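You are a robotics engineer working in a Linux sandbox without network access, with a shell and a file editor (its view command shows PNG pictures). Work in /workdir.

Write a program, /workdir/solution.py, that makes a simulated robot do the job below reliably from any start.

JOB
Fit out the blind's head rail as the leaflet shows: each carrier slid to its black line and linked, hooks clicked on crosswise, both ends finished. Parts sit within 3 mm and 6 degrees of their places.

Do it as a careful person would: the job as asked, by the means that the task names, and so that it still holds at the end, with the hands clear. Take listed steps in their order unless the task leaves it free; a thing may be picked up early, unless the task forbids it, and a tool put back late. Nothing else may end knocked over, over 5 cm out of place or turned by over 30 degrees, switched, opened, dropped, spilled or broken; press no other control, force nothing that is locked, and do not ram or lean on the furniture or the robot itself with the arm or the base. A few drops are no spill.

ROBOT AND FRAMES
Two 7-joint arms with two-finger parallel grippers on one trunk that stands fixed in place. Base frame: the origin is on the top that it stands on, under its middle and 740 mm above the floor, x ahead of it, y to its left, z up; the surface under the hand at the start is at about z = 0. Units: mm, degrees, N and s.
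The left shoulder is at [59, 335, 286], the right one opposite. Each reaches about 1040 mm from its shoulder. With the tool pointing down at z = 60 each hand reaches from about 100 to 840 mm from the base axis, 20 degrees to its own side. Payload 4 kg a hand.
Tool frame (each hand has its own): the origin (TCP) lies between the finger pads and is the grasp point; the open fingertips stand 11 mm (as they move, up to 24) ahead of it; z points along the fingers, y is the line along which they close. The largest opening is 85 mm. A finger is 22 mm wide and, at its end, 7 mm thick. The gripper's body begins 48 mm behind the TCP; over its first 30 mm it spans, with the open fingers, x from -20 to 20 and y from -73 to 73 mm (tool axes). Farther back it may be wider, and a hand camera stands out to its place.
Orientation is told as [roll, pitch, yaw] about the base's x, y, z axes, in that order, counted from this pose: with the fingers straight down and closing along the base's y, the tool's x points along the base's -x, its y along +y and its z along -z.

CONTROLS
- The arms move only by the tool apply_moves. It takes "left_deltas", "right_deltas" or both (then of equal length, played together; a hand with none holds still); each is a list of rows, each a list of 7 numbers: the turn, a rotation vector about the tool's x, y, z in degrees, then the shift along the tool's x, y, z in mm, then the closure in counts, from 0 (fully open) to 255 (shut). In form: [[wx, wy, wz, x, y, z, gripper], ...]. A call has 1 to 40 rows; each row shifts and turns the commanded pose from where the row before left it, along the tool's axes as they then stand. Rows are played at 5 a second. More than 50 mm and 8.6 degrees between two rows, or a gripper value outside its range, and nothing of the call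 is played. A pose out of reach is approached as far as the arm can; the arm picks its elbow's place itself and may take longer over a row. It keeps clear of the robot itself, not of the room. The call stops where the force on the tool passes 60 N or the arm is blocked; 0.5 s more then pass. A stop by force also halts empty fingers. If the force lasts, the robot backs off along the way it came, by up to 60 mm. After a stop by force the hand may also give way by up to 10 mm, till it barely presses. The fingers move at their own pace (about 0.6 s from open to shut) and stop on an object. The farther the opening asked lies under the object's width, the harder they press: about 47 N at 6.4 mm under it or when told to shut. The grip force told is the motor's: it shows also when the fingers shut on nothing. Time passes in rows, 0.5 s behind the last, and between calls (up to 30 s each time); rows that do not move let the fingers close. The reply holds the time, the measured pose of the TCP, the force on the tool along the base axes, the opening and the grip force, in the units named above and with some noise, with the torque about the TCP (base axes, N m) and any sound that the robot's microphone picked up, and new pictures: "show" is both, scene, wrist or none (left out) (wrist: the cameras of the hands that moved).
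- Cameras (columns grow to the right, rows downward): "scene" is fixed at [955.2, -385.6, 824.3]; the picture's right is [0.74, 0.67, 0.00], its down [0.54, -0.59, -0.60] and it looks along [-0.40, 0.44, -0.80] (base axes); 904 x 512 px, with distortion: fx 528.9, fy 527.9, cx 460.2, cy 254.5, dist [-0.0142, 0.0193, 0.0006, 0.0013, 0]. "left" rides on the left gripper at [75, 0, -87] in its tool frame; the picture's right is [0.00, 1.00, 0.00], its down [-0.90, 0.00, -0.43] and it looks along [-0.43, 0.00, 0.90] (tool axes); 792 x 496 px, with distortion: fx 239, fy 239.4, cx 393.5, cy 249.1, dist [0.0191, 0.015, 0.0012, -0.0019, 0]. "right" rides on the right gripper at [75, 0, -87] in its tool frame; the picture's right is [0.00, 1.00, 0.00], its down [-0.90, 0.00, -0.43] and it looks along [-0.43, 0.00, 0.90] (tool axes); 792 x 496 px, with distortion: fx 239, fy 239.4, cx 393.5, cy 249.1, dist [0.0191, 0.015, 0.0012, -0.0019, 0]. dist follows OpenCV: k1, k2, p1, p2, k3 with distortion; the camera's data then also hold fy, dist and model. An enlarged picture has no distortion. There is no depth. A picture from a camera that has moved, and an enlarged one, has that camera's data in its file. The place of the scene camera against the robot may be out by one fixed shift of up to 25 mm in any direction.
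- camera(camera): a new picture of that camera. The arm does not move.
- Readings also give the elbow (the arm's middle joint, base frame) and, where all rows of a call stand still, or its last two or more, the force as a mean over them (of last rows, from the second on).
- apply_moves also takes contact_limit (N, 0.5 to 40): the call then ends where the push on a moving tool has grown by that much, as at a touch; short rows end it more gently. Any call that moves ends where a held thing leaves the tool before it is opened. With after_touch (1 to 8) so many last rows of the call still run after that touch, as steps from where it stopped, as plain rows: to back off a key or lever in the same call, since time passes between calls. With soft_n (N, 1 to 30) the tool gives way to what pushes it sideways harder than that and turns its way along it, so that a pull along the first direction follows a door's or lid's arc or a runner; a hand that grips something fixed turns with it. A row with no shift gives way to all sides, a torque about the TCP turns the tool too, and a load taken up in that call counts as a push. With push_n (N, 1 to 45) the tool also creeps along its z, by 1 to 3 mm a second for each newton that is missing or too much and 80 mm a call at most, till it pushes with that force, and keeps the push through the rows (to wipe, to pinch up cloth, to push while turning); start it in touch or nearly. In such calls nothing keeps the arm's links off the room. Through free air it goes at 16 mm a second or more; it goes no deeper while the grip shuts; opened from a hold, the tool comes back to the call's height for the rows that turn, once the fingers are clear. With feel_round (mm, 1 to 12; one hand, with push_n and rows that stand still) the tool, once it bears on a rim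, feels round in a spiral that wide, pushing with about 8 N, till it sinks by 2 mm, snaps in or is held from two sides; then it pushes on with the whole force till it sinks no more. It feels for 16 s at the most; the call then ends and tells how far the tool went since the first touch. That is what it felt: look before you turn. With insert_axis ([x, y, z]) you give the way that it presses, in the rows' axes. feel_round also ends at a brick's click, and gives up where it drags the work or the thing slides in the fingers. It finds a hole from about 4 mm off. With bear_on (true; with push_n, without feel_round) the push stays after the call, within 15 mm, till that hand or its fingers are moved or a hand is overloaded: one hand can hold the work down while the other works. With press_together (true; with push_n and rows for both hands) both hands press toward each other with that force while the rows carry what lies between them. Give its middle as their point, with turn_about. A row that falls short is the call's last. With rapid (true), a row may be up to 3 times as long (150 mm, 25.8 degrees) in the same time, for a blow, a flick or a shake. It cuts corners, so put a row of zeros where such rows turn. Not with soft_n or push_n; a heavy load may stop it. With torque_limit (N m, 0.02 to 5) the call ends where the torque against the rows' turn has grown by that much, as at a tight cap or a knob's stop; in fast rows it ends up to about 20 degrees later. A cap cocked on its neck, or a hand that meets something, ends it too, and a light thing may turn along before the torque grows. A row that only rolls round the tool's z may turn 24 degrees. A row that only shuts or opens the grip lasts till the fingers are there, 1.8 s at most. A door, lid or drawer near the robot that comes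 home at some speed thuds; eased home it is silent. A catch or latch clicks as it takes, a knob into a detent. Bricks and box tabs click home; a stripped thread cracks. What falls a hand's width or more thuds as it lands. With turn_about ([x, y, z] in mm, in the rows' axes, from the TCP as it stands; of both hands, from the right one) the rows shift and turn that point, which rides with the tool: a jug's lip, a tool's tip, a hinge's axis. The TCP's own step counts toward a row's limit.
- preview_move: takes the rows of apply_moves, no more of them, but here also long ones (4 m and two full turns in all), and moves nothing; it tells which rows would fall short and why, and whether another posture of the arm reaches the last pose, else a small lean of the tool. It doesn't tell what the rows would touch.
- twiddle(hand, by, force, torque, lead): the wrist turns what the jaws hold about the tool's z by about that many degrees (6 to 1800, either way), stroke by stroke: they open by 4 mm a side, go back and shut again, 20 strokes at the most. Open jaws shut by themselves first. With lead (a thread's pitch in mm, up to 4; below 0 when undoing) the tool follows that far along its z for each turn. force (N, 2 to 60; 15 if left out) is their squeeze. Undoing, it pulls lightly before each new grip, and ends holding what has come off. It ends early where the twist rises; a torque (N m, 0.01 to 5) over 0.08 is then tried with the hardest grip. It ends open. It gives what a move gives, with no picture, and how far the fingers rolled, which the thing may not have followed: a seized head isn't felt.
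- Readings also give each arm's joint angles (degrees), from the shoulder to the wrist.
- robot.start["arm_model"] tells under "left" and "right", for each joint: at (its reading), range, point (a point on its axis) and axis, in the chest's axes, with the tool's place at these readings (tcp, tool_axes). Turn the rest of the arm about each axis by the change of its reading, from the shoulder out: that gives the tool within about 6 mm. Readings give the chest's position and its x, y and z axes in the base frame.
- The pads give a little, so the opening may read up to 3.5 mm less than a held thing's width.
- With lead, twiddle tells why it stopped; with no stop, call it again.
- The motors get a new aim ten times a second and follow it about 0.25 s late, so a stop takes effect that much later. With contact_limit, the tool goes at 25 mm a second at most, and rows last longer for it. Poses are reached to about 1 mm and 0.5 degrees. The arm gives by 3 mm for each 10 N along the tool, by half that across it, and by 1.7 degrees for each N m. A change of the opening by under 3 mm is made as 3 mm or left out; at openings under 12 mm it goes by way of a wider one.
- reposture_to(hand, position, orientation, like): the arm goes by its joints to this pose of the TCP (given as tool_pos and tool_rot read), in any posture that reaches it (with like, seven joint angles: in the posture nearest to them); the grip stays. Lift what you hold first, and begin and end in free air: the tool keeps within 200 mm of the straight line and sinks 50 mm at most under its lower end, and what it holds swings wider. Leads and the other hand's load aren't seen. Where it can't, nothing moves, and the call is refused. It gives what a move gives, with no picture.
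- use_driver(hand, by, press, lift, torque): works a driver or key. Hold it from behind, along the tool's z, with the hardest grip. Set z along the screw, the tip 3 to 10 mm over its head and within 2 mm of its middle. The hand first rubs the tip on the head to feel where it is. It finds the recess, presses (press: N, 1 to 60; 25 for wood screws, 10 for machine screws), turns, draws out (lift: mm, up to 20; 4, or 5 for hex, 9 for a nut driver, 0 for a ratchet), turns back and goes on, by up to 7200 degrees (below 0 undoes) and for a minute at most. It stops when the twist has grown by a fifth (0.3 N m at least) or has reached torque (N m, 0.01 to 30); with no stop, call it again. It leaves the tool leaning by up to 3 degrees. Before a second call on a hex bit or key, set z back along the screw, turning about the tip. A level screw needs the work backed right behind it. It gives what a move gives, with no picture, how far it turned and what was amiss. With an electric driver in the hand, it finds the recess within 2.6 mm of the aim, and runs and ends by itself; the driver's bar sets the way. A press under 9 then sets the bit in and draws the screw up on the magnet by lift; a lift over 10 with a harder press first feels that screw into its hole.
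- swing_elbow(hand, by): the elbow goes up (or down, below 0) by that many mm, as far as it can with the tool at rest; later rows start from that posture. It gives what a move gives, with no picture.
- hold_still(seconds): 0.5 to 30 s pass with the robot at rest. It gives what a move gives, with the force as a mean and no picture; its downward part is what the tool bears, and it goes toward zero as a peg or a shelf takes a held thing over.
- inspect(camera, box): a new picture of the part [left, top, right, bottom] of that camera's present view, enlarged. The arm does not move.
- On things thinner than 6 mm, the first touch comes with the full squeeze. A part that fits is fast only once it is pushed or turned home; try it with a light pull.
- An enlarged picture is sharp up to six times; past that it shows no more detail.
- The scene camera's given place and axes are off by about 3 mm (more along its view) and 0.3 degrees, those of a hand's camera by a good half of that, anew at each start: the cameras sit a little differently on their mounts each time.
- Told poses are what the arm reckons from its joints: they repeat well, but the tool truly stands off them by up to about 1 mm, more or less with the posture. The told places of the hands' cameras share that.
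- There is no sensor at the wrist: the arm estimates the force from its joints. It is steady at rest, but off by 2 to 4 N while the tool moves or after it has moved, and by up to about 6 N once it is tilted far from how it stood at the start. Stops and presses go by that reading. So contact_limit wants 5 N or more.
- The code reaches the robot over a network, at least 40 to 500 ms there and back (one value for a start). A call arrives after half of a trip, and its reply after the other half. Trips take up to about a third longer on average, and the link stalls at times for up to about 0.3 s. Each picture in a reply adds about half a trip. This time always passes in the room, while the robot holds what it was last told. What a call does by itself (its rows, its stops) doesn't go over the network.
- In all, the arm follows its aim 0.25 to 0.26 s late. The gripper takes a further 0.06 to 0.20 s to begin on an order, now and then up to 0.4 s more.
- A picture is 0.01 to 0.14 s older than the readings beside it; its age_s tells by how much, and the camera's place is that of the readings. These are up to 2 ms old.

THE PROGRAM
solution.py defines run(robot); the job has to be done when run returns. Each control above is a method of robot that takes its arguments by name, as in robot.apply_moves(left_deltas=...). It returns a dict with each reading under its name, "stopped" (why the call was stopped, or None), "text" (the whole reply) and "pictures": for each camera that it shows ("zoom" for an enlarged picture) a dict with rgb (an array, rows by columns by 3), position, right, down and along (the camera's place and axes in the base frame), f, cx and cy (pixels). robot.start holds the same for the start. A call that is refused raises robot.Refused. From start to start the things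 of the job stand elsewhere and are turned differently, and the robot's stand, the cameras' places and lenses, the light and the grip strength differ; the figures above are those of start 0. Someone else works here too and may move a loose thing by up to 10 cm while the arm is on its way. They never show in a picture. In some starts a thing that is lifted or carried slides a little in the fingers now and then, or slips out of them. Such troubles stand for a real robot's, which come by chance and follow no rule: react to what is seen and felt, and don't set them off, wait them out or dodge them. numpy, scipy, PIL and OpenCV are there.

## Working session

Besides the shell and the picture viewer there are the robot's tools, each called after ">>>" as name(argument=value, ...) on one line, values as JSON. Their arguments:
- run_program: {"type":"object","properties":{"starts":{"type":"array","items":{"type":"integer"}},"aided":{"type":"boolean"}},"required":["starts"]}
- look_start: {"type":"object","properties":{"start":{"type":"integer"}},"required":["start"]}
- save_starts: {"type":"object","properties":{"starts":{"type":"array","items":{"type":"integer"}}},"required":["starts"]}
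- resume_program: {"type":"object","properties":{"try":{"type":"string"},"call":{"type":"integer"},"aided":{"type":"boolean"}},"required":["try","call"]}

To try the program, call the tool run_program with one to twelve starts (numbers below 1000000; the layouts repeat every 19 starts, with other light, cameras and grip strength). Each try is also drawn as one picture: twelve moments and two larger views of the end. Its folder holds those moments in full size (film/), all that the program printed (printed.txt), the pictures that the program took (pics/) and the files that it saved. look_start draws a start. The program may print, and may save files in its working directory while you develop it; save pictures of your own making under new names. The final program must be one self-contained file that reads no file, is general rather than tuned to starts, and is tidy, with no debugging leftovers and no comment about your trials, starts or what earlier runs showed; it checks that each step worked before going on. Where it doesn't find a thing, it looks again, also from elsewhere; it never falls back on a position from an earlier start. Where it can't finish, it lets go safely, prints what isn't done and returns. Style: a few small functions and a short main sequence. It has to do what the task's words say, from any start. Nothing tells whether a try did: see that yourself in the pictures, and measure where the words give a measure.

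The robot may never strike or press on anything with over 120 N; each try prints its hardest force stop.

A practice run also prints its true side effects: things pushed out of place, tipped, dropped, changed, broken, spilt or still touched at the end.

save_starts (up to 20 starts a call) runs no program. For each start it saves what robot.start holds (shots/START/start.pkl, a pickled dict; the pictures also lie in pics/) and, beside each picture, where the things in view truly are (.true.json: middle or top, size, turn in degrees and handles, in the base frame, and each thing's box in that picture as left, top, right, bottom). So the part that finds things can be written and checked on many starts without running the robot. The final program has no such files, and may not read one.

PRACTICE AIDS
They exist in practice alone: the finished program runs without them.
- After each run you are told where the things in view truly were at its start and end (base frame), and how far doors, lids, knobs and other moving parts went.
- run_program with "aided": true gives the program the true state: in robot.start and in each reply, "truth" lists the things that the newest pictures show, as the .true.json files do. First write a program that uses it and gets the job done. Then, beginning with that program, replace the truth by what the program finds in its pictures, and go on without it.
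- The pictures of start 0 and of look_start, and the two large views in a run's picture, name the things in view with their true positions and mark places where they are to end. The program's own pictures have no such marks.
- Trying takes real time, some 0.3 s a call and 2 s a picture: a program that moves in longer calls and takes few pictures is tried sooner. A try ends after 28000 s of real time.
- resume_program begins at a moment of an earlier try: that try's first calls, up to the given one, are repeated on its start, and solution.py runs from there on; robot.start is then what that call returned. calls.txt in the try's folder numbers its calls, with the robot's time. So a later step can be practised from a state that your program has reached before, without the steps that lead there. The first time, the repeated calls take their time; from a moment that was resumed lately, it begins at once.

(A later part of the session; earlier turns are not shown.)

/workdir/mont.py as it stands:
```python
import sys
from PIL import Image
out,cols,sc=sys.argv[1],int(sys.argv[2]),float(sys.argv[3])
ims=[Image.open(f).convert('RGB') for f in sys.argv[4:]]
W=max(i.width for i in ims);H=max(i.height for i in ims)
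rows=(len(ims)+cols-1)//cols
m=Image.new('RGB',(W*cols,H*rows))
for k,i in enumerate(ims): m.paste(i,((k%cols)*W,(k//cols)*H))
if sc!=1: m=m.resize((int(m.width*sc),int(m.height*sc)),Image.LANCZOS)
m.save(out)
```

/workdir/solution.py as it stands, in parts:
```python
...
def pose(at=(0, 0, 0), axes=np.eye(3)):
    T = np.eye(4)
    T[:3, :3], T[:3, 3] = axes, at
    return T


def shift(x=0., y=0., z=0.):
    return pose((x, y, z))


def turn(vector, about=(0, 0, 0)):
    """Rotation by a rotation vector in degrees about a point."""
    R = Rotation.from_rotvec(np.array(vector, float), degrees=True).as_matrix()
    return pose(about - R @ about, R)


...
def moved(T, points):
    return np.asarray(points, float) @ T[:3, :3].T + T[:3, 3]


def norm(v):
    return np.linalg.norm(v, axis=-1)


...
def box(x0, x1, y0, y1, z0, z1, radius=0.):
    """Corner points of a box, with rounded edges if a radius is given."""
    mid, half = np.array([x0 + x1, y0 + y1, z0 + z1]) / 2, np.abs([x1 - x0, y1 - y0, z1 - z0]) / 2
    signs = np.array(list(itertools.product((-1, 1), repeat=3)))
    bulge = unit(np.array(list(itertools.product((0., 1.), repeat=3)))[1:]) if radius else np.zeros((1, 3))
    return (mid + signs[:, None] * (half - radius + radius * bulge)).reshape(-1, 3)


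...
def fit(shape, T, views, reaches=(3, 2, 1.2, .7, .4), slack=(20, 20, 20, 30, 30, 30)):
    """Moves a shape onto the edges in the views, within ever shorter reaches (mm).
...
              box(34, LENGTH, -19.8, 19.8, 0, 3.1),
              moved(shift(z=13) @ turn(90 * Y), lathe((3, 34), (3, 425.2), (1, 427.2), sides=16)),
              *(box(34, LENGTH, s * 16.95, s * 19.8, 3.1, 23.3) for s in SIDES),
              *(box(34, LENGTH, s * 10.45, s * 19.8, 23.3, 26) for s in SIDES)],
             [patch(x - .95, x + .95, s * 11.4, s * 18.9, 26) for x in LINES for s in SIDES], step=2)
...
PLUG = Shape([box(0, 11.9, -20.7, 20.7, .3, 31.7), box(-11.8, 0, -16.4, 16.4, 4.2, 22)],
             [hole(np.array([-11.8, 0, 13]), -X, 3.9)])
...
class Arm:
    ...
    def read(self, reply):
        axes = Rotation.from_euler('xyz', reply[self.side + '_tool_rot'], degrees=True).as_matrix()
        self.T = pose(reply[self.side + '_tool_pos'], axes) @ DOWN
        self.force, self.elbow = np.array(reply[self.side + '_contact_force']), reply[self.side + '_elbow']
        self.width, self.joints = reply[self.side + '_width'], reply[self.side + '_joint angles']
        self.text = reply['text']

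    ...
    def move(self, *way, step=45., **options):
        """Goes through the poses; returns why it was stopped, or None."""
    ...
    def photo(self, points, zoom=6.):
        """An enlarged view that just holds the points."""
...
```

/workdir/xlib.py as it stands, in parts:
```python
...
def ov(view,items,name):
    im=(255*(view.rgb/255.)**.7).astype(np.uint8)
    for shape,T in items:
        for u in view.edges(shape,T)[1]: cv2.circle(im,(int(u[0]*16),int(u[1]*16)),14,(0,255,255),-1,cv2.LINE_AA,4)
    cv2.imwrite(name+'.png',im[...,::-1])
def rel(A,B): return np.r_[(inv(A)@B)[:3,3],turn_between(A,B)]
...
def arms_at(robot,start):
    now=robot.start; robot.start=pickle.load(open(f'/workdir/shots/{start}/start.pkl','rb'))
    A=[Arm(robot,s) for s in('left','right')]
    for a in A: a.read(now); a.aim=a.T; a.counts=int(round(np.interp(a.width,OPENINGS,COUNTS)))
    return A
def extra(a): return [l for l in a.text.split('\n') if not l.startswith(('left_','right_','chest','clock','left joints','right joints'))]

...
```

```bash
cd /workdir && cat src/c_parts.py src/e_arm.py xlib.py x1.py
```

```text
# ---------------------------------------------------------------- the parts
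# Each part's own axes are those it has in the finished rail: x toward the open end, z up.

def slider(half, *extras):
    return Shape([box(-half, half, -16.5, 16.5, 0, 19, 1.3), box(-half, half, -9.5, 9.5, 16, 36), *extras],
                 [hole(np.array([s * half, 0, 9.5]), s * X, 3.9) for s in SIDES])


def tip_length(opening):
    """How far the fingertips stand ahead of the TCP."""
    return np.sqrt(57.15 ** 2 - (opening / 2 - 4.9) ** 2) - 32.05


def pads(opening):
    """The two finger pads in the tool's axes."""
    tip, inner, a = tip_length(opening), opening / 2, np.radians(np.arange(0, 91, 22.5))
    rim = [(11, tip - 37.4), *zip(6.2 + 4.8 * np.cos(a), tip - 4.8 + 4.8 * np.sin(a))]
    seam = np.array([[11, inner + 1.55, tip - 37.4], [11, inner + 1.55, tip - 4.8]])
    return Shape([[(k * x, s * y, z) for x, z in rim for k in SIDES for y in (inner, inner + 6.6)] for s in SIDES],
                 [(seam * [1, s, 1], X) for s in SIDES], step=1)


SIDES = (-1, 1)
LENGTH, LINES, SPINDLE = 430., np.linspace(54.2, 379.5, 5), 14.8
RAIL = Shape([box(0, 34, -20.7, 20.7, 0, 32), lathe((3, 32), (3, 43), (2, 44), x=SPINDLE),
              box(34, LENGTH, -19.8, 19.8, 0, 3.1),
              moved(shift(z=13) @ turn(90 * Y), lathe((3, 34), (3, 425.2), (1, 427.2), sides=16)),
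              *(box(34, LENGTH, s * 16.95, s * 19.8, 3.1, 23.3) for s in SIDES),
              *(box(34, LENGTH, s * 10.45, s * 19.8, 23.3, 26) for s in SIDES)],
             [patch(x - .95, x + .95, s * 11.4, s * 18.9, 26) for x in LINES for s in SIDES], step=2)
CARRIER = slider(18, lathe((4.8, 36), (4.8, 40.6)), lathe((3, 40.6), (3, 48), (2, 49)),
                 *(lathe((2.2, 36), (2.2, 39.1), (.8, 40.8), x=s * 14.45, sides=12) for s in SIDES))
STOP = slider(7)
PLUG = Shape([box(0, 11.9, -20.7, 20.7, .3, 31.7), box(-11.8, 0, -16.4, 16.4, 4.2, 22)],
             [hole(np.array([-11.8, 0, 13]), -X, 3.9)])
LINK = Shape([box(-33.5, 33.5, -6.5, 6.5, 0, 4), box(-11.9, 11.9, -6.5, 6.5, 4, 13.8)],
             [patch(s * 21, s * 31, -2.9, 2.9, z, n) for s in SIDES for z, n in ((4, Z), (0, -Z))])
HOOK = Shape([lathe((13.5, 0), (13.5, 3), sides=32), lathe((7, 3), (7, 12.4), (6.3, 13)),
              *(box(s * .9, s * 3.1, -6, 6, 13, 33) for s in SIDES)], [hole(0 * Z, -Z, 4.05)])
EYE = Shape([lathe((8, 0), (8, 18.5), (6.5, 20)), moved(shift(z=25.1) @ turn(90 * X), lathe((7, -2), (7, 2)))],
            [hole(0 * Z, -Z, 4.05), *(hole(np.array([0, 2 * s, 25.1]), s * Y, 4) for s in SIDES)])


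# ---------------------------------------------------------------- the arms

DOWN = pose(axes=np.diag([-1., 1, -1]))
OPENINGS, COUNTS = (0, 4.4, 15.2, 28.4, 45.2, 58.4, 72.4, 85.2), (255, 240, 210, 170, 120, 80, 40, 0)


class Trouble(Exception):
    """A step did not work out."""


def upright_tool(at, yaw=0.):
    return shift(*at) @ turn(yaw * Z) @ DOWN


class Arm:
    """One arm with its gripper and camera. T is the measured tool pose, aim the commanded one."""

    def __init__(self, robot, side):
        self.robot, self.side, self.sign, self.counts = robot, side, 1 if side == 'left' else -1, 0
        self.read(robot.start)
        self.aim = self.T
        self.lens = robot.start['pictures'][side]
        self.mount, self.correction = inv(self.T) @ camera_pose(self.lens), np.eye(4)
        model = robot.start['arm_model'][side]
        joints = np.array(model['point']) + robot.start['chest position']
        self.shoulder = joints[1]
        self.upper, self.fore = norm(joints[3] - joints[1]), norm(joints[5] - joints[3])
        self.length = norm(np.array(model['tcp']) - model['point'][5])

    def read(self, reply):
        axes = Rotation.from_euler('xyz', reply[self.side + '_tool_rot'], degrees=True).as_matrix()
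        self.T = pose(reply[self.side + '_tool_pos'], axes) @ DOWN
        self.force, self.elbow = np.array(reply[self.side + '_contact_force']), reply[self.side + '_elbow']
        self.width, self.joints = reply[self.side + '_width'], reply[self.side + '_joint angles']
        self.text = reply['text']

    def links(self, T):
        """Elbow and wrist, from the shoulder, for tool poses with the elbow up."""
        wrist = T[..., :3, 3] - self.length * T[..., :3, 2] - self.shoulder
        reach, ahead = norm(wrist)[..., None], unit(wrist)
        cos = np.clip((reach ** 2 + self.upper ** 2 - self.fore ** 2) / (2 * reach * self.upper), -1, 1)
        return self.upper * (cos * ahead + np.sqrt(1 - cos ** 2) * unit(Z - ahead * ahead[..., 2:])), wrist

    def posture(self, T):
        """The wrist's distance from the shoulder, its bend, and its twist (0 with the camera outward)."""
        elbow, wrist = self.links(T)
        x, y, z = np.moveaxis(np.einsum('...ij,...i->...j', T[..., :3, :3], unit(wrist - elbow)), -1, 0)
        return norm(wrist), np.degrees(np.arccos(np.clip(z, -1, 1))), np.degrees(np.arctan2(-y, x))

    def strain(self, T):
        """How near tool poses come to the arm's limits; infinite beyond them."""
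        reach, bend, twist = self.posture(T)
        excess = np.maximum([(reach - 660) / 40, (420 - reach) / 60, (45 - bend) / 12, (bend - 95) / 12], 0)
        allowed = (280 < reach) & (reach < 720) & (20 < bend) & (bend < 110) & (abs(twist) < 158)
        return np.where(allowed, (excess ** 2).sum(0) + (twist / 135) ** 4, np.inf)

    def route(self, goal, height):
        """Poses that lead up, round the shoulder at that height without overtwisting, and down to the goal."""
        ends, way = [], []
        for T in (self.aim, goal):
            T = shift(z=max(height - T[2, 3], 0)) @ T
            x, y, z = T[:3, 3] - self.shoulder
            ends.append(np.r_[np.arctan2(y, x), np.hypot(x, y), z, self.posture(T)[2], T[:3, 2]])
        ends[0][3] += 360 * round((self.sign * self.joints[6] - ends[0][3]) / 360)
        for share in np.linspace(0, 1, 7):
            bearing, radius, z, twist, *axis = ends[0] + share * (ends[1] - ends[0])
            axis = unit(axis - Z * np.sin(share * np.pi) * norm(ends[1][4:] - ends[0][4:]))
            x = unit(np.cross(Y, axis))
            T = pose(self.shoulder + [radius * np.cos(bearing), radius * np.sin(bearing), z], np.c_[x, np.cross(axis, x), axis])
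            wrist = self.links(T)[1]
            T[:3, 3] += unit(wrist) * np.clip(norm(wrist), 280, 722) - wrist
            way.append(T @ turn((twist - self.posture(T)[2]) * Z))
        return way + [goal]

    def rows(self, way, step=45.):
        """Rows that lead from the commanded pose through the poses of a way, and then stand still."""
        rows, last = [], self.aim
        for goal in way:
            count = int(np.ceil(max(norm((goal - last)[:3, 3]) / step, norm(turn_between(last, goal)) / 8.4) - 1e-4))
            stages = [last] + [blend(last, goal, (i + 1) / count) for i in range(count)]
            rows += [[*map(float, np.r_[turn_between(A, B), (inv(A) @ B)[:3, 3]]), self.counts]
                     for A, B in zip(stages, stages[1:])]
            last = goal
        return rows + [[0] * 6 + [self.counts]]

    def move(self, *way, step=45., **options):
        """Goes through the poses; returns why it was stopped, or None."""
        rows = self.rows(way, step)
        for i in range(0, len(rows), 40):
            reply = self.robot.apply_moves(**{self.side + '_deltas': rows[i:i + 40]}, **options)
            self.read(reply)
            if reply['stopped']:
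                self.aim = self.T
                return reply['stopped']
        self.aim = blend(way[-1], self.T, .6)

    def set_fingers(self, opening):
        self.counts = int(round(np.interp(opening, OPENINGS, COUNTS)))
        self.read(self.robot.apply_moves(**{self.side + '_deltas': self.rows([])}))

    def photo(self, points, zoom=6.):
        """An enlarged view that just holds the points."""
        p = moved(inv(self.T @ self.mount @ self.correction), np.reshape(points, (-1, 3)))
        uv = p[:, :2] / np.maximum(p[:, 2:], 1) * self.lens['f'] + [self.lens['cx'], self.lens['cy']]
        size = np.array(self.lens['rgb'].shape[1::-1], float)
        half = size / 2 * np.clip((np.ptp(uv, axis=0) / size).max(), 1 / zoom, .95)
        mid = np.clip((uv.min(0) + uv.max(0)) / 2, half, size - half)
        corners = [int(v) for v in np.r_[mid - half, mid + half]]
        picture = self.robot.inspect(camera=self.side, box=corners)['pictures']['zoom']
        self.T = camera_pose(picture) @ inv(self.mount)
        return View(picture, self.correction)

    def calibrate(self):
        """Finds where the camera truly sits, from a picture of the finger pads."""
        self.set_fingers(50)
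        shape = pads(50.3)
        view = self.photo(moved(self.T, box(-11, 11, -36, 36, -25, 30)))
        view.pose = self.mount
        T, score = locate(shape, [shift(*(k * self.mount[:3, 2])) for k in range(-8, 9, 2)], [view], (6, 6, 0), .3, 9,
                          reaches=(1.2, .7, .4, .3), slack=(5, 5, 5, .01, .01, .01))
        self.correction = inv(self.mount) @ inv(T) @ self.mount
        return score


import pickle,time
np.set_printoptions(precision=2,suppress=True,linewidth=170)
def ov(view,items,name):
    im=(255*(view.rgb/255.)**.7).astype(np.uint8)
    for shape,T in items:
        for u in view.edges(shape,T)[1]: cv2.circle(im,(int(u[0]*16),int(u[1]*16)),14,(0,255,255),-1,cv2.LINE_AA,4)
    cv2.imwrite(name+'.png',im[...,::-1])
def rel(A,B): return np.r_[(inv(A)@B)[:3,3],turn_between(A,B)]
def rep(a,tag,r=None):
    snd=[l for l in a.text.split('\n') if 'sound' in l.lower() or 'heard' in l.lower() or 'click' in l.lower()]
    print(tag,'F',a.force,'w',a.width,'err',rel(a.aim,a.T)[:3],r or '',snd or '')
def truth(robot,name): return [t for t in robot.start['truth'] if name in t['name']]
def pair(a,c,yaw=0,z=100,half=45):
    F=shift(c[0],c[1],0)@turn(yaw*Z); vs=[]
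    for k in (1,-1):
        go(a,F@upright_tool([30,k*55,z]),z+(40 if k>0 else 0)); vs.append(a.photo(moved(F,box(-half,half,-half,half,20,21))))
    return vs
LEVEL=(20,20,2,.01,.01,10)
def both(a,shape,hold,rail,name,pts,rs=(20,20,5,.01,.01,.1)):
    v=a.photo(pts); v.blockers=[(pads(a.width),a.T)]
    T,s=fit(shape,a.T@hold,[v],slack=(3,.3,3,.5,5,.5)); v.blockers+=[(shape,T)]
    r2,s2=fit(RAIL,rail,[v],(5,3,2,1.2,.7,.4),slack=rs); v.blockers=v.blockers[:1]; ov(v,[(shape,T),(RAIL,r2)],name)
    print(name,'held',rel(a.T@hold,T),round(s,2),'rail',rel(rail,r2)[[0,1,2,5]],round(s2,2))
    return inv(a.T)@T,r2
def lines(v,rail):
    xs,ys=np.meshgrid(np.arange(-10,440,.1),np.r_[np.arange(-17,-13,.5),np.arange(13,17,.5)])
    uv=v.project(moved(rail,np.dstack([xs,ys,xs*0+26]))).astype(np.float32)
    g=cv2.remap(v.rgb,uv,None,cv2.INTER_LINEAR).mean(2).mean(0); out=[]
    for l in LINES:
        m=abs(xs[0]-l)<7; q=g[m]
        if q.min()>0: dk=q<(np.median(q)+q.min())/2; out.append(xs[0][m][dk].mean())
    return np.array(out)
def arms_at(robot,start):
    now=robot.start; robot.start=pickle.load(open(f'/workdir/shots/{start}/start.pkl','rb'))
    A=[Arm(robot,s) for s in('left','right')]
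    for a in A: a.read(now); a.aim=a.T; a.counts=int(round(np.interp(a.width,OPENINGS,COUNTS)))
    return A
def extra(a): return [l for l in a.text.split('\n') if not l.startswith(('left_','right_','chest','clock','left joints','right joints'))]

def go(a,T,h=140):
    r=a.move(*a.route(T,h)); e=a.links(a.T)[0]+a.shoulder
    print('   go',np.round(a.posture(T)),np.round(a.joints),'elbow drop',round(e[2]-a.elbow[2]),'err',round(norm((a.T-T)[:3,3]),1),r or '')
def settle(a,T):
    for i in range(5):
        a.move(T)
        if norm((a.T-T)[:3,3])<.5: break
    print('   settled',i+1,(a.T-T)[:3,3])
def flip(a,T): return min((T,T@turn(180*Z)),key=a.strain)
def run(robot):
    L,R=arms_at(robot,5)
    print([k for k in robot.start if 'left' not in k and 'right' not in k])
    go(R,upright_tool([300,-560,200],60)); print(L.calibrate(),R.calibrate())
    rail=pose([371,-234.2,0])@turn(90.08*Z)
    c=np.array([572,215,24.]); vs=pair(L,c,90)
    T,s=locate(PLUG,[shift(c[0],c[1],8)@turn(a*Z) for a in range(0,360,10)],vs,(8,8,2)); print('plug',T[:3,3],turn_between(np.eye(4),T),s)
    G=upright_tool([11,0,12+tip_length(42)])
    L.set_fingers(52)
    go(L,T@shift(z=35)@G,100); r=L.move(T@G,contact_limit=8); rep(L,'down',r)
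    L.set_fingers(0); rep(L,'grip')
    hold=inv(L.T)@T
    go(L,rail@shift(LENGTH+18,0,12)@inv(hold))
    pts=moved(rail,box(LENGTH-60,LENGTH+45,-35,35,0,50))
    for i in range(2):
        hold,rail=both(L,PLUG,hold,rail,f'pre{i}',pts)
        settle(L,rail@shift(LENGTH+15,0,.3)@inv(hold))
    for i in range(5):
        r=L.move(shift(*(-3*rail[:3,0]))@L.aim); print(rel(rail,L.T@hold),L.force,r,extra(L))
        if i>1: hold,rail=both(L,PLUG,hold,rail,f'in{i}',pts)
    L.set_fingers(52); L.move(shift(z=40)@L.aim); L.set_fingers(0)
    v=L.photo(pts); T,s=fit(PLUG,rail@shift(LENGTH+2),[v]); print('plug',rel(rail,T),s); ov(v,[(PLUG,T),(RAIL,rail)],'loose')
    P=rail@upright_tool([LENGTH+12+11+6,0,5+tip_length(0)]); L.move(shift(z=40)@P); L.move(P,contact_limit=8)
    R.set_fingers(0); H=flip(R,rail@upright_tool([-11-2,0,5+tip_length(0)])); go(R,shift(z=50)@H); r=R.move(H,contact_limit=8); rep(R,'hold',r)
    for i in range(20):
        r=L.move(shift(*(-1.5*rail[:3,0]))@L.aim); R.read(robot.hold_still(seconds=.5)); print(rel(rail,L.T)[:3],rel(rail,R.T)[:3],L.force,R.force,r,extra(L))
        if norm(L.force)>48 or r or 'heard' in L.text: break
    L.move(shift(*(15*rail[:3,0]))@L.aim,step=4); L.move(shift(z=60)@L.aim); R.move(shift(*(-5*rail[:3,0]))@R.aim); R.move(shift(z=80)@R.aim)
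    v=L.photo(pts); T,s=fit(PLUG,rail@shift(LENGTH),[v]);r2,s2=fit(RAIL,rail,[v],slack=(20,20,1,.01,.01,.1)); print('plug',rel(r2,T),s,rel(rail,r2)); ov(v,[(PLUG,T),(RAIL,r2)],'home')
```

>>> resume_program(try="014_start5", call=98)

```text
start 5: the program ran to its end; ended at 237 s after 86 calls; force stops 0; side effects: none; picture: runs/015_start5/film.png
truly, at the start (base frame, mm): blind head rail middle [370.0, -20.0, 22.0], turned 90.0 degrees; slat carrier middle [635.0, 275.0, 28.0], turned 81.0 degrees; slat carrier middle [508.0, 188.0, 33.0], turned -78.0 degrees; slat carrier middle [452.0, 227.0, 33.0], turned 23.0 degrees; slat carrier middle [482.0, 310.0, 33.0], turned -136.0 degrees; slat carrier middle [576.0, 13.0, 30.0], turned 68.0 degrees; red end stop middle [638.0, 77.0, 7.0], turned -170.0 degrees; grey end plug middle [572.0, 215.0, 24.0], turned 90.0 degrees; blue spacer link middle [555.0, -302.0, 15.0], turned 95.0 degrees; blue spacer link middle [361.0, -319.0, 7.0], turned -175.0 degrees; blue spacer link middle [562.0, -191.0, 15.0], turned -115.0 degrees; blue spacer link middle [565.0, -110.0, 15.0], turned -148.0 degrees; black slat hook middle [498.0, -338.0, 25.0], turned 91.0 degrees; black slat hook middle [508.0, -236.0, 16.0], turned -6.0 degrees; black slat hook middle [410.0, -223.0, 9.0], turned 98.0 degrees; black slat hook middle [442.0, -188.0, 8.0], turned -17.0 degrees
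truly, at the end (base frame, mm): blind head rail middle [370.0, -25.0, 22.0], turned 90.0 degrees; slat carrier middle [635.0, 275.0, 28.0], turned 81.0 degrees; slat carrier middle [508.0, 188.0, 33.0], turned -78.0 degrees; slat carrier middle [452.0, 227.0, 33.0], turned 23.0 degrees; slat carrier middle [370.0, -184.0, 28.0], turned -90.0 degrees; slat carrier middle [576.0, 13.0, 30.0], turned 68.0 degrees; red end stop middle [638.0, 77.0, 7.0], turned -170.0 degrees; grey end plug middle [370.0, 199.0, 16.0], turned 90.0 degrees; blue spacer link middle [555.0, -302.0, 15.0], turned 95.0 degrees; blue spacer link middle [361.0, -319.0, 7.0], turned -175.0 degrees; blue spacer link middle [562.0, -191.0, 15.0], turned -115.0 degrees; blue spacer link middle [565.0, -110.0, 15.0], turned -148.0 degrees; black slat hook middle [370.0, -184.0, 60.0], turned 90.0 degrees; black slat hook middle [508.0, -236.0, 16.0], turned -6.0 degrees; black slat hook middle [410.0, -223.0, 9.0], turned 98.0 degrees; black slat hook middle [442.0, -188.0, 8.0], turned -17.0 degrees
3.6 4. ] None []
in2 held [ 1.24 -0.02 -0.4  -0.01 -1.8   0.04] 0.54 rail [-0.45  0.1   0.   -0.  ] 0.88
[434.91  -0.51   0.54   0.14  -1.75   0.09] [0.6 2.9 2.9] None []
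in3 held [ 0.02 -0.02  0.09 -0.   -0.09  0.02] 0.51 rail [0.01 0.06 0.16 0.  ] 0.98
[431.92  -0.79   0.17   0.13  -1.84   0.11] [-0.5  2.6  3.2] None []
in4 held [ 0.29  0.01 -0.38 -0.02 -0.06  0.03] 0.48 rail [-0.05 -0.14  0.11  0.  ] 0.98
plug [433.13  -1.88  -2.74  -2.72   1.1   -1.2 ] 0.5010769553968067
   go [335.  27. 105.] [ 39.  27.  32. 129. -27.  31. -76.] elbow drop 9 err 1.6 
hold F [-0.7  0.9 -0.5] w 0.0 err [ 0.17 -0.02  0.18]  
[457.47  -0.13  29.74] [-13.53  -0.16  29.34] [-0.2  2.4  0.2] [-0.6  1.  -0.4] None []
[455.97  -0.13  29.84] [-13.53  -0.16  29.34] [0.  1.6 0.7] [-0.6  1.  -0.4] None []
[454.47  -0.02  29.54] [-13.53  -0.16  29.34] [-0.3  1.5  0.5] [-0.6  0.9 -0.5] None []
[453.17   0.28  29.64] [-13.53  -0.16  29.34] [-0.8  1.5  0.6] [-0.6  0.8 -0.4] None []
[451.87  -0.02  29.64] [-13.43  -0.16  29.34] [-0.4  2.3  1.2] [-0.5  0.9 -0.5] None []
[450.77  -0.12  30.04] [-13.93  -0.16  29.34] [0.3 3.7 0.5] [-0.4 -1.6 -0.6] None []
[450.27   0.18  29.84] [-14.53  -0.36  29.54] [0.2 6.3 0.4] [-0.3 -3.3 -0.5] None []
[449.97   0.38  29.84] [-14.83  -0.25  29.54] [0.5 7.1 0.3] [-0.4 -3.8 -0.4] None []
[449.27   0.18  29.84] [-15.33  -0.35  29.54] [-0.1  8.6  0.7] [-0.6 -5.1 -0.2] None []
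[448.47   0.29  29.94] [-16.13  -0.25  29.64] [ 0.2 10.   0.7] [-0.6 -6.8  0.1] None []
[447.67   0.59  30.04] [-17.13  -0.25  29.64] [ 0.4 11.7  2. ] [-0.7 -9.   0. ] None []
[447.17   0.89  30.04] [-17.63  -0.25  29.64] [-0.4 13.4  2.6] [ -0.7 -10.2   0. ] None []
[446.37   0.69  29.74] [-18.03  -0.15  29.54] [-0.7 14.5  2.1] [ -0.8 -11.2  -0.2] None []
[445.37   0.79  29.84] [-19.03  -0.35  29.54] [-0.6 16.4  0.8] [ -1.  -13.3   0.1] None []
[444.87   0.89  29.84] [-19.53  -0.35  29.44] [-0.5 17.8  2.6] [ -0.9 -14.5   0.5] None []
[444.27   0.89  29.84] [-20.23  -0.25  29.44] [-0.6 19.6  3.1] [ -1.2 -16.    0.2] None []
[443.48   1.09  29.64] [-21.03  -0.75  29.44] [-1.4 21.1  2.8] [ -1.  -17.4   0.4] None []
[442.68   1.29  29.94] [-21.83  -0.44  29.64] [-0.3 23.   3.3] [ -1.1 -18.9   0.7] None []
[441.98   1.49  29.84] [-22.43  -0.64  29.54] [-0.9 24.5  3.5] [ -1.2 -20.3   1. ] None []
[441.28   1.5   29.94] [-23.13  -0.64  29.34] [-1.3 26.   3.9] [ -1.4 -21.3   0.5] None []
plug [430.21  -1.77  -1.16  -3.46   8.73  -1.52] 0.25621503737552925 [-3.8  -0.47  0.04 -0.   -0.   -0.  ]
```

```bash
cd /workdir && head -30 runs/015_start5/printed.txt && ls runs/015_start5 && python mont.py /tmp/a.png 2 1 runs/015_start5/pre1.png runs/015_start5/in2.png runs/015_start5/in4.png runs/015_start5/loose.png runs/015_start5/home.png
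```

```text
['stopped', 'text', 'clock', 'chest position', 'chest axes', 'pictures', 'arm_model']
   go [396.  53.  76.] [  2.  15.  57. 118. -16.  55. -57.] elbow drop 9 err 2.2 
0.8294288240119375 0.8590274896375746
   go [482.  45.  79.] [ 14.  35.   5. 100.  -4.  46.  84.] elbow drop 0 err 0.6 
   go [587.  58.  81.] [11. 47.  4. 75. -4. 59. 84.] elbow drop -1 err 0.9 
plug [572.34 216.     8.08] [-0.67 -0.27 89.78] 0.6870030183021578
   go [529.  48.  78.] [14. 42.  5. 90. -4. 48. 82.] elbow drop 0 err 0.5 
down F [-0.1  2.2  1.6] w 52.4 err [ 0.1  -0.07  0.25]  
grip F [-0.6  1.3  3.4] w 42.0 err [ 0.2  -0.27 -0.15]  
   go [337.  21.  70.] [ 20.  30.   3. 128.  -5.  21.  76.] elbow drop -1 err 0.5 
pre0 held [-0.69 -0.08  0.23  0.02 -0.4  -0.05] 0.61 rail [-1.    0.65  0.57  0.  ] 0.97
   settled 4 [ 0.12  0.02 -0.23]
pre1 held [-1.47 -0.05  0.69  0.01  1.89 -0.01] 0.6 rail [0.01 0.   0.02 0.  ] 0.97
   settled 4 [-0.01  0.15  0.43]
[442.58  -0.62   0.62   0.15  -0.05   0.14] [-0.3  3.5  4.4] None []
[439.78  -0.4    0.82   0.15  -0.05   0.04] [-0.2  2.4  3.9] None []
[436.62  -0.1    0.94   0.15   0.05   0.04] [0.2 3.6 4. ] None []
in2 held [ 1.24 -0.02 -0.4  -0.01 -1.8   0.04] 0.54 rail [-0.45  0.1   0.   -0.  ] 0.88
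[434.91  -0.51   0.54   0.14  -1.75   0.09] [0.6 2.9 2.9] None []
in3 held [ 0.02 -0.02  0.09 -0.   -0.09  0.02] 0.51 rail [0.01 0.06 0.16 0.  ] 0.98
[431.92  -0.79   0.17   0.13  -1.84   0.11] [-0.5  2.6  3.2] None []
in4 held [ 0.29  0.01 -0.38 -0.02 -0.06  0.03] 0.48 rail [-0.05 -0.14  0.11  0.  ] 0.98
plug [433.13  -1.88  -2.74  -2.72   1.1   -1.2 ] 0.5010769553968067
   go [335.  27. 105.] [ 39.  27.  32. 129. -27.  31. -76.] elbow drop 9 err 1.6 
hold F [-0.7  0.9 -0.5] w 0.0 err [ 0.17 -0.02  0.18]  
[457.47  -0.13  29.74] [-13.53  -0.16  29.34] [-0.2  2.4  0.2] [-0.6  1.  -0.4] None []
[455.97  -0.13  29.84] [-13.53  -0.16  29.34] [0.  1.6 0.7] [-0.6  1.  -0.4] None []
[454.47  -0.02  29.54] [-13.53  -0.16  29.34] [-0.3  1.5  0.5] [-0.6  0.9 -0.5] None []
[453.17   0.28  29.64] [-13.53  -0.16  29.34] [-0.8  1.5  0.6] [-0.6  0.8 -0.4] None []
[451.87  -0.02  29.64] [-13.43  -0.16  29.34] [-0.4  2.3  1.2] [-0.5  0.9 -0.5] None []
calls.txt
film
film.png
home.png
in2.png
in3.png
in4.png
loose.png
pics
pre0.png
pre1.png
printed.txt
solution.py
```

View /tmp/a.png

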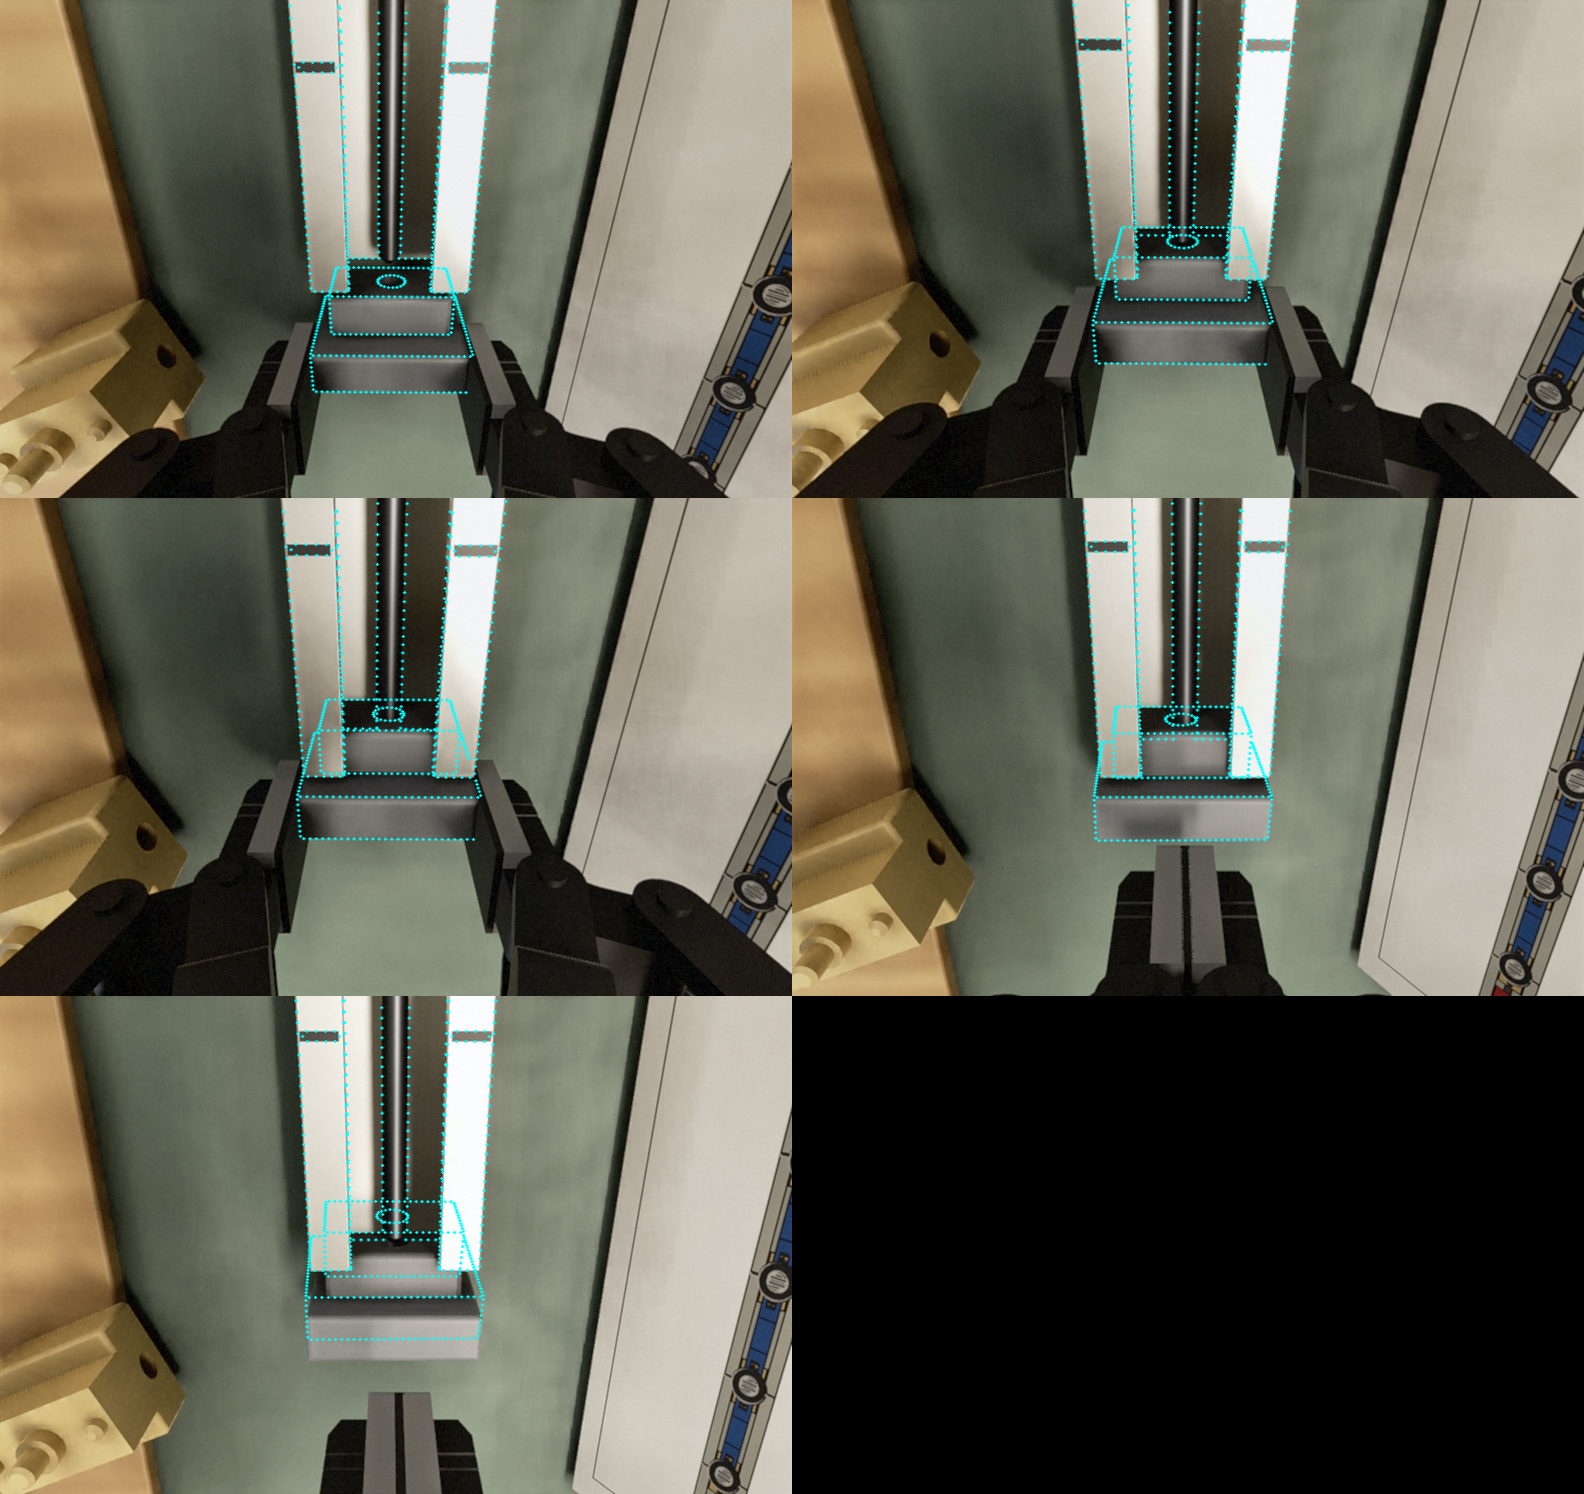

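```bash
cd /workdir && sed -n 1,200p runs/015_start5/calls.txt | cut -c1-150 | sed -n 95,150p; python mont.py /tmp/a.png 2 0.8 runs/015_start5/film/*.png 2>/dev/null; ls runs/015_start5/film
```

```text
95 129.0 s apply_moves
96 130.3 s apply_moves
97 131.3 s apply_moves
98 131.5 s inspect
99 136.3 s apply_moves
100 137.1 s apply_moves
101 137.3 s inspect
102 138.7 s apply_moves
103 138.8 s inspect
104 141.3 s apply_moves
105 141.5 s inspect
106 143.9 s apply_moves
107 144.1 s inspect
108 145.7 s apply_moves
109 148.1 s apply_moves
110 150.4 s apply_moves
111 152.0 s apply_moves
112 155.3 s apply_moves
113 155.4 s inspect
114 156.7 s apply_moves
115 157.8 s apply_moves
116 158.9 s apply_moves
117 159.9 s apply_moves
118 160.1 s inspect
119 161.4 s apply_moves
120 162.5 s apply_moves
121 163.5 s apply_moves
122 164.6 s apply_moves
123 165.7 s apply_moves
124 166.8 s apply_moves
125 167.8 s apply_moves
126 168.0 s inspect
127 169.2 s apply_moves
128 169.5 s inspect
129 170.8 s apply_moves
130 171.0 s inspect
131 172.4 s apply_moves
132 173.5 s apply_moves
133 174.8 s apply_moves
134 175.0 s inspect
135 176.2 s apply_moves
136 178.7 s apply_moves
137 180.2 s apply_moves
138 183.9 s apply_moves
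139 186.7 s apply_moves
140 187.8 s apply_moves
141 189.0 s hold_still
142 190.1 s apply_moves
143 191.2 s hold_still
144 192.3 s apply_moves
145 193.5 s hold_still
146 194.5 s apply_moves
147 195.7 s hold_still
148 196.7 s apply_moves
149 197.9 s hold_still
150 199.0 s apply_moves
00_76s.png
01_91s.png
02_99s.png
03_111s.png
04_124s.png
05_137s.png
06_146s.png
07_164s.png
08_184s.png
09_206s.png
10_217s.png
11_237s.png
```

```bash
cd /workdir && cat > x1.py <<'EOF'
def run(robot):
    L,R=arms_at(robot,5)
    rail=pose([371-.65,-234.2-1.5,0])@turn(90.08*Z)
    def show(tag,rp):
        L.read(rp);R.read(rp); print(tag,rel(rail,L.T)[:3],rel(rail,R.T)[:3],L.force,R.force,rp['stopped'],extra(L),rp['clock'])
    def rows(a,d,n): return [[0,0,0,*map(float,a.T[:3,:3].T@(d*rail[:3,0])),255]]*n
    show('start',robot.hold_still(seconds=.5))
    show('a',robot.apply_moves(left_deltas=rows(L,-1,8),right_deltas=rows(R,.3,8)))
    for i in range(7):
        rp=robot.apply_moves(left_deltas=rows(L,-1,3),right_deltas=rows(R,1,3)); show('b',rp)
        if 'heard' in rp['text'] or rp['stopped'] or norm(L.force)>48: break
    show('still',robot.hold_still(seconds=.5))
    show('still',robot.hold_still(seconds=2))
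    show('back',robot.apply_moves(left_deltas=rows(L,2,10),right_deltas=rows(R,-2,10)))
    L.aim,R.aim=L.T,R.T
    L.move(shift(z=60)@L.aim); R.move(shift(z=80)@R.aim)
    pts=moved(rail,box(LENGTH-60,LENGTH+45,-35,35,0,50))
    v=L.photo(pts); r2,s2=fit(RAIL,rail,[v],(5,3,2,1.2,.7,.4),slack=(20,20,1,.01,.01,.1)); T,s=fit(PLUG,r2@shift(LENGTH),[v]); print('plug',rel(r2,T),s,rel(rail,r2)); ov(v,[(PLUG,T),(RAIL,r2)],'home')
EOF
cat src/*.py xlib.py x1.py > solution.py
```

```text
(no output)
```

>>> resume_program(try="015_start5", call=139)

```text
start 5: the program ran to its end; ended at 209 s after 15 calls; force stops 0; side effects: none; picture: runs/016_start5/film.png
truly, at the start (base frame, mm): blind head rail middle [370.0, -20.0, 22.0], turned 90.0 degrees; slat carrier middle [635.0, 275.0, 28.0], turned 81.0 degrees; slat carrier middle [508.0, 188.0, 33.0], turned -78.0 degrees; slat carrier middle [452.0, 227.0, 33.0], turned 23.0 degrees; slat carrier middle [482.0, 310.0, 33.0], turned -136.0 degrees; slat carrier middle [576.0, 13.0, 30.0], turned 68.0 degrees; red end stop middle [638.0, 77.0, 7.0], turned -170.0 degrees; grey end plug middle [572.0, 215.0, 24.0], turned 90.0 degrees; blue spacer link middle [555.0, -302.0, 15.0], turned 95.0 degrees; blue spacer link middle [361.0, -319.0, 7.0], turned -175.0 degrees; blue spacer link middle [562.0, -191.0, 15.0], turned -115.0 degrees; blue spacer link middle [565.0, -110.0, 15.0], turned -148.0 degrees; black slat hook middle [498.0, -338.0, 25.0], turned 91.0 degrees; black slat hook middle [508.0, -236.0, 16.0], turned -6.0 degrees; black slat hook middle [410.0, -223.0, 9.0], turned 98.0 degrees; black slat hook middle [442.0, -188.0, 8.0], turned -17.0 degrees
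truly, at the end (base frame, mm): blind head rail middle [370.0, -18.0, 22.0], turned 90.0 degrees; slat carrier middle [635.0, 275.0, 28.0], turned 81.0 degrees; slat carrier middle [508.0, 188.0, 33.0], turned -78.0 degrees; slat carrier middle [452.0, 227.0, 33.0], turned 23.0 degrees; slat carrier middle [370.0, -179.0, 28.0], turned -90.0 degrees; slat carrier middle [576.0, 13.0, 30.0], turned 68.0 degrees; red end stop middle [638.0, 77.0, 7.0], turned -170.0 degrees; grey end plug middle [368.0, 207.0, 16.0], turned 92.0 degrees; blue spacer link middle [555.0, -302.0, 15.0], turned 95.0 degrees; blue spacer link middle [361.0, -319.0, 7.0], turned -175.0 degrees; blue spacer link middle [562.0, -191.0, 15.0], turned -115.0 degrees; blue spacer link middle [565.0, -110.0, 15.0], turned -148.0 degrees; black slat hook middle [370.0, -179.0, 60.0], turned 89.0 degrees; black slat hook middle [508.0, -236.0, 16.0], turned -6.0 degrees; black slat hook middle [410.0, -223.0, 9.0], turned 98.0 degrees; black slat hook middle [442.0, -188.0, 8.0], turned -17.0 degrees
start [459.    -0.09  30.6 ] [-13.5   -0.23  30.4 ] [0.  1.3 0.7] [-0.6  0.9 -0.6] None [] 187.9
a [452.6    0.32  30.8 ] [-12.2   -0.13  30.5 ] [-1.   4.8 -1.2] [-0.6 -2.3 -0.2] None [] 190.2
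b [452.4    0.32  30.8 ] [-12.2   -0.13  30.5 ] [-1.4 11.7 -0.1] [-0.9 -8.2  0.4] None [] 191.4
b [452.4    0.32  30.8 ] [-12.1   -0.13  30.5 ] [-2.1 15.8  0.6] [ -1.3 -14.5   1. ] None [] 192.7
b [452.3    0.42  30.9 ] [-12.1   -0.13  30.5 ] [-1.4 21.9  1.2] [ -1.6 -20.6   1.5] None [] 194.0
b [452.3    0.52  30.9 ] [-12.    -0.03  30.5 ] [-0.6 28.1  1.7] [ -0.9 -28.3   2.1] None [] 195.3
b [452.2    0.62  30.9 ] [-12.    -0.03  30.5 ] [-0.6 35.7  2.7] [ -1.3 -34.1   2.6] None [] 196.7
b [452.2    1.02  31.  ] [-12.    -0.13  30.6 ] [-0.1 41.3  3.4] [ -1.7 -39.9   3. ] None [] 197.9
b [452.1    1.22  31.  ] [-11.9   -0.13  30.6 ] [ 0.5 47.1  4.1] [ -2.2 -45.7   3.8] None [] 199.2
still [452.1    1.32  31.  ] [-11.9   -0.23  30.6 ] [ 0.4 47.   4. ] [ -2.1 -45.8   3.6] None [] 200.4
still [452.3    1.82  31.1 ] [-11.9   -0.23  30.6 ] [ 0.1 47.   4.1] [ -2.  -45.7   3.9] None [] 203.1
back [452.7    0.62  30.7 ] [-12.3   -0.33  30.5 ] [-1.   7.5 -0.2] [ 0.1 -4.1 -0.5] None [] 205.8
plug [431.18  -1.54   7.37  -3.29  -9.09  -0.06] 0.2684539067619123 [ 2.32  1.89  0.42 -0.   -0.    0.  ]
```

```bash
cd /workdir && ls runs/016_start5/film runs/016_start5/pics | head -40
```

```text
runs/016_start5/film:
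00_131s.png
01_139s.png
02_148s.png
03_148s.png
04_157s.png
05_166s.png
06_175s.png
07_187s.png
08_197s.png
09_197s.png
10_207s.png
11_209s.png

runs/016_start5/pics:
186_zoom.json
186_zoom.png
```

View /workdir/runs/016_start5/film.png

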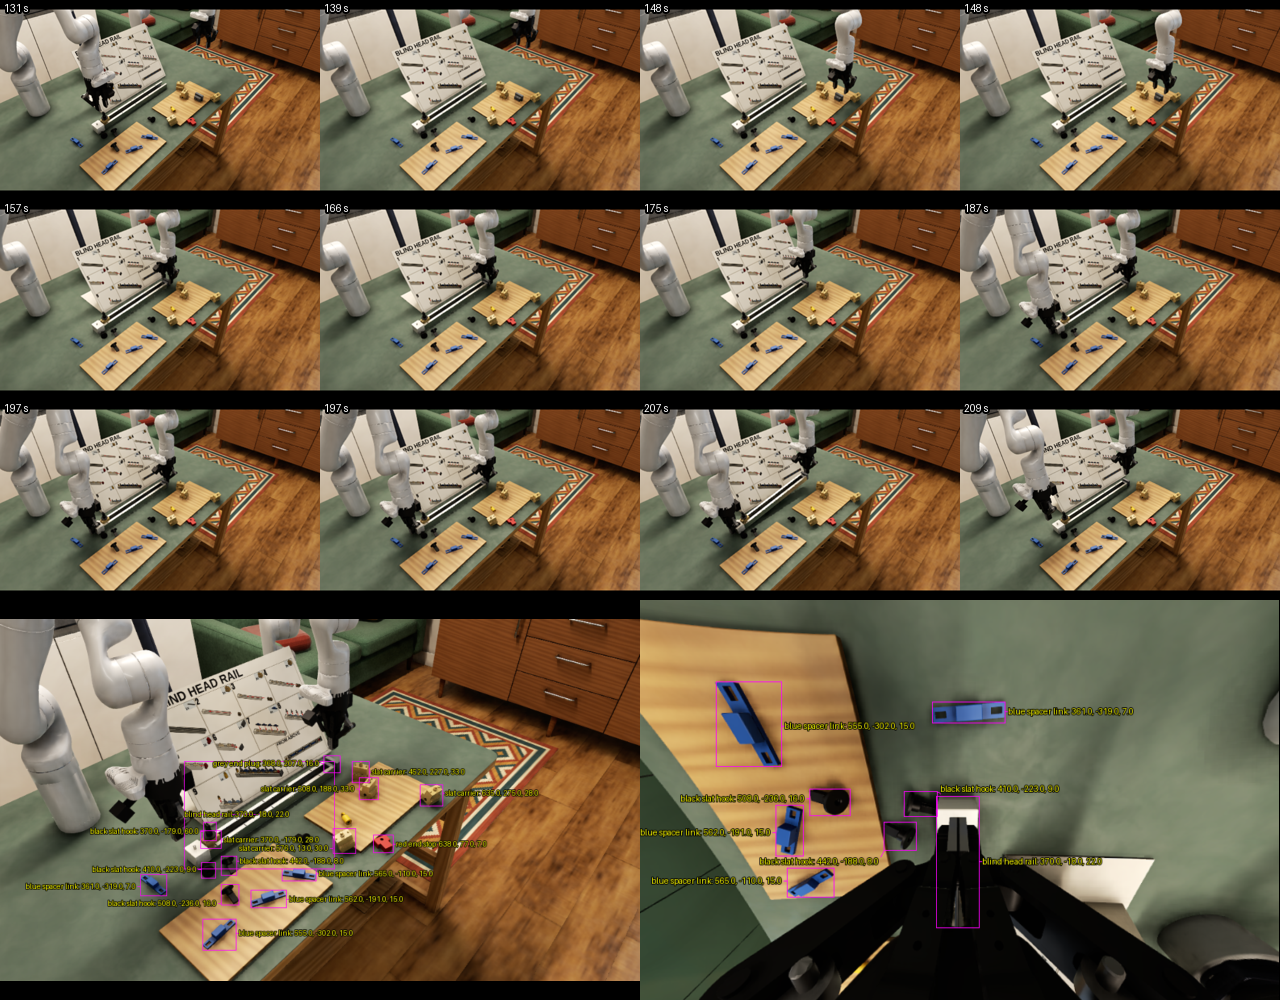

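```bash
cd /workdir && ls pics runs/00[2-8]*/ | head -80; ls /tmp/*.png | head -30
```

```text
pics:

runs/002_start5/:
calls.txt
film
film.png
pics
printed.txt
solution.py

runs/003_start5/:
calls.txt
film
film.png
pics
printed.txt
solution.py

runs/004_start5/:
calls.txt
film
film.png
pics
printed.txt
solution.py

runs/005_start5/:
calls.txt
close5.pkl
film
film.png
pics
printed.txt
solution.py

runs/006_start7/:
pics

runs/007_start5/:
calls.txt
film
film.png
pics
printed.txt
solution.py
z.pkl

runs/008_start5/:
calls.txt
film
film.png
pics
printed.txt
solution.py
z.pkl
/tmp/a.png
/tmp/b.png
/tmp/m0.png
/tmp/m12.png
/tmp/m18.png
/tmp/m6.png
```

```bash
cd /workdir && ls runs/00[2-5]*/pics | head -120 | tr '\n' ' '; python mont.py /tmp/a.png 5 0.4 runs/002_start5/pics/*.png runs/003_start5/pics/*.png
```

```text
runs/002_start5/pics: 000_left.json 000_left.png 000_right.json 000_right.png 000_scene.json 000_scene.png 001_zoom.json 001_zoom.png 002_zoom.json 002_zoom.png  runs/003_start5/pics: 000_left.json 000_left.png 000_right.json 000_right.png 000_scene.json 000_scene.png 001_zoom.json 001_zoom.png 002_zoom.json 002_zoom.png 003_zoom.json 003_zoom.png 004_zoom.json 004_zoom.png 005_zoom.json 005_zoom.png 006_zoom.json 006_zoom.png 007_zoom.json 007_zoom.png 008_zoom.json 008_zoom.png  runs/004_start5/pics: 000_left.json 000_left.png 000_right.json 000_right.png 000_scene.json 000_scene.png 005_left.json 005_left.png 006_zoom.json 006_zoom.png 007_zoom.json 007_zoom.png 008_zoom.json 008_zoom.png 009_zoom.json 009_zoom.png 010_zoom.json 010_zoom.png 011_zoom.json 011_zoom.png 012_zoom.json 012_zoom.png 013_zoom.json 013_zoom.png 014_zoom.json 014_zoom.png 015_zoom.json 015_zoom.png 016_zoom.json 016_zoom.png 017_zoom.json 017_zoom.png  runs/005_start5/pics: 000_left.json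 000_left.png 000_right.json 000_right.png 000_scene.json 000_scene.png 003_left.json 003_left.png 004_zoom.json 004_zoom.png 006_left.json 006_left.png 008_zoom.json 008_zoom.png 010_left.json 010_left.png 011_zoom.json 011_zoom.png 013_left.json 013_left.png 014_zoom.json 014_zoom.png 018_left.json 018_left.png 019_zoom.json 019_zoom.png 022_left.json 022_left.png 023_zoom.json 023_zoom.png 025_left.json 025_left.png 026_zoom.json 026_zoom.png 028_left.json 028_left.png 029_zoom.json 029_zoom.png 033_left.json 033_left.png 034_zoom.json 034_zoom.png 036_left.json 036_left.png 038_zoom.json 038_zoom.png 040_left.json 040_left.png 041_zoom.json 
```

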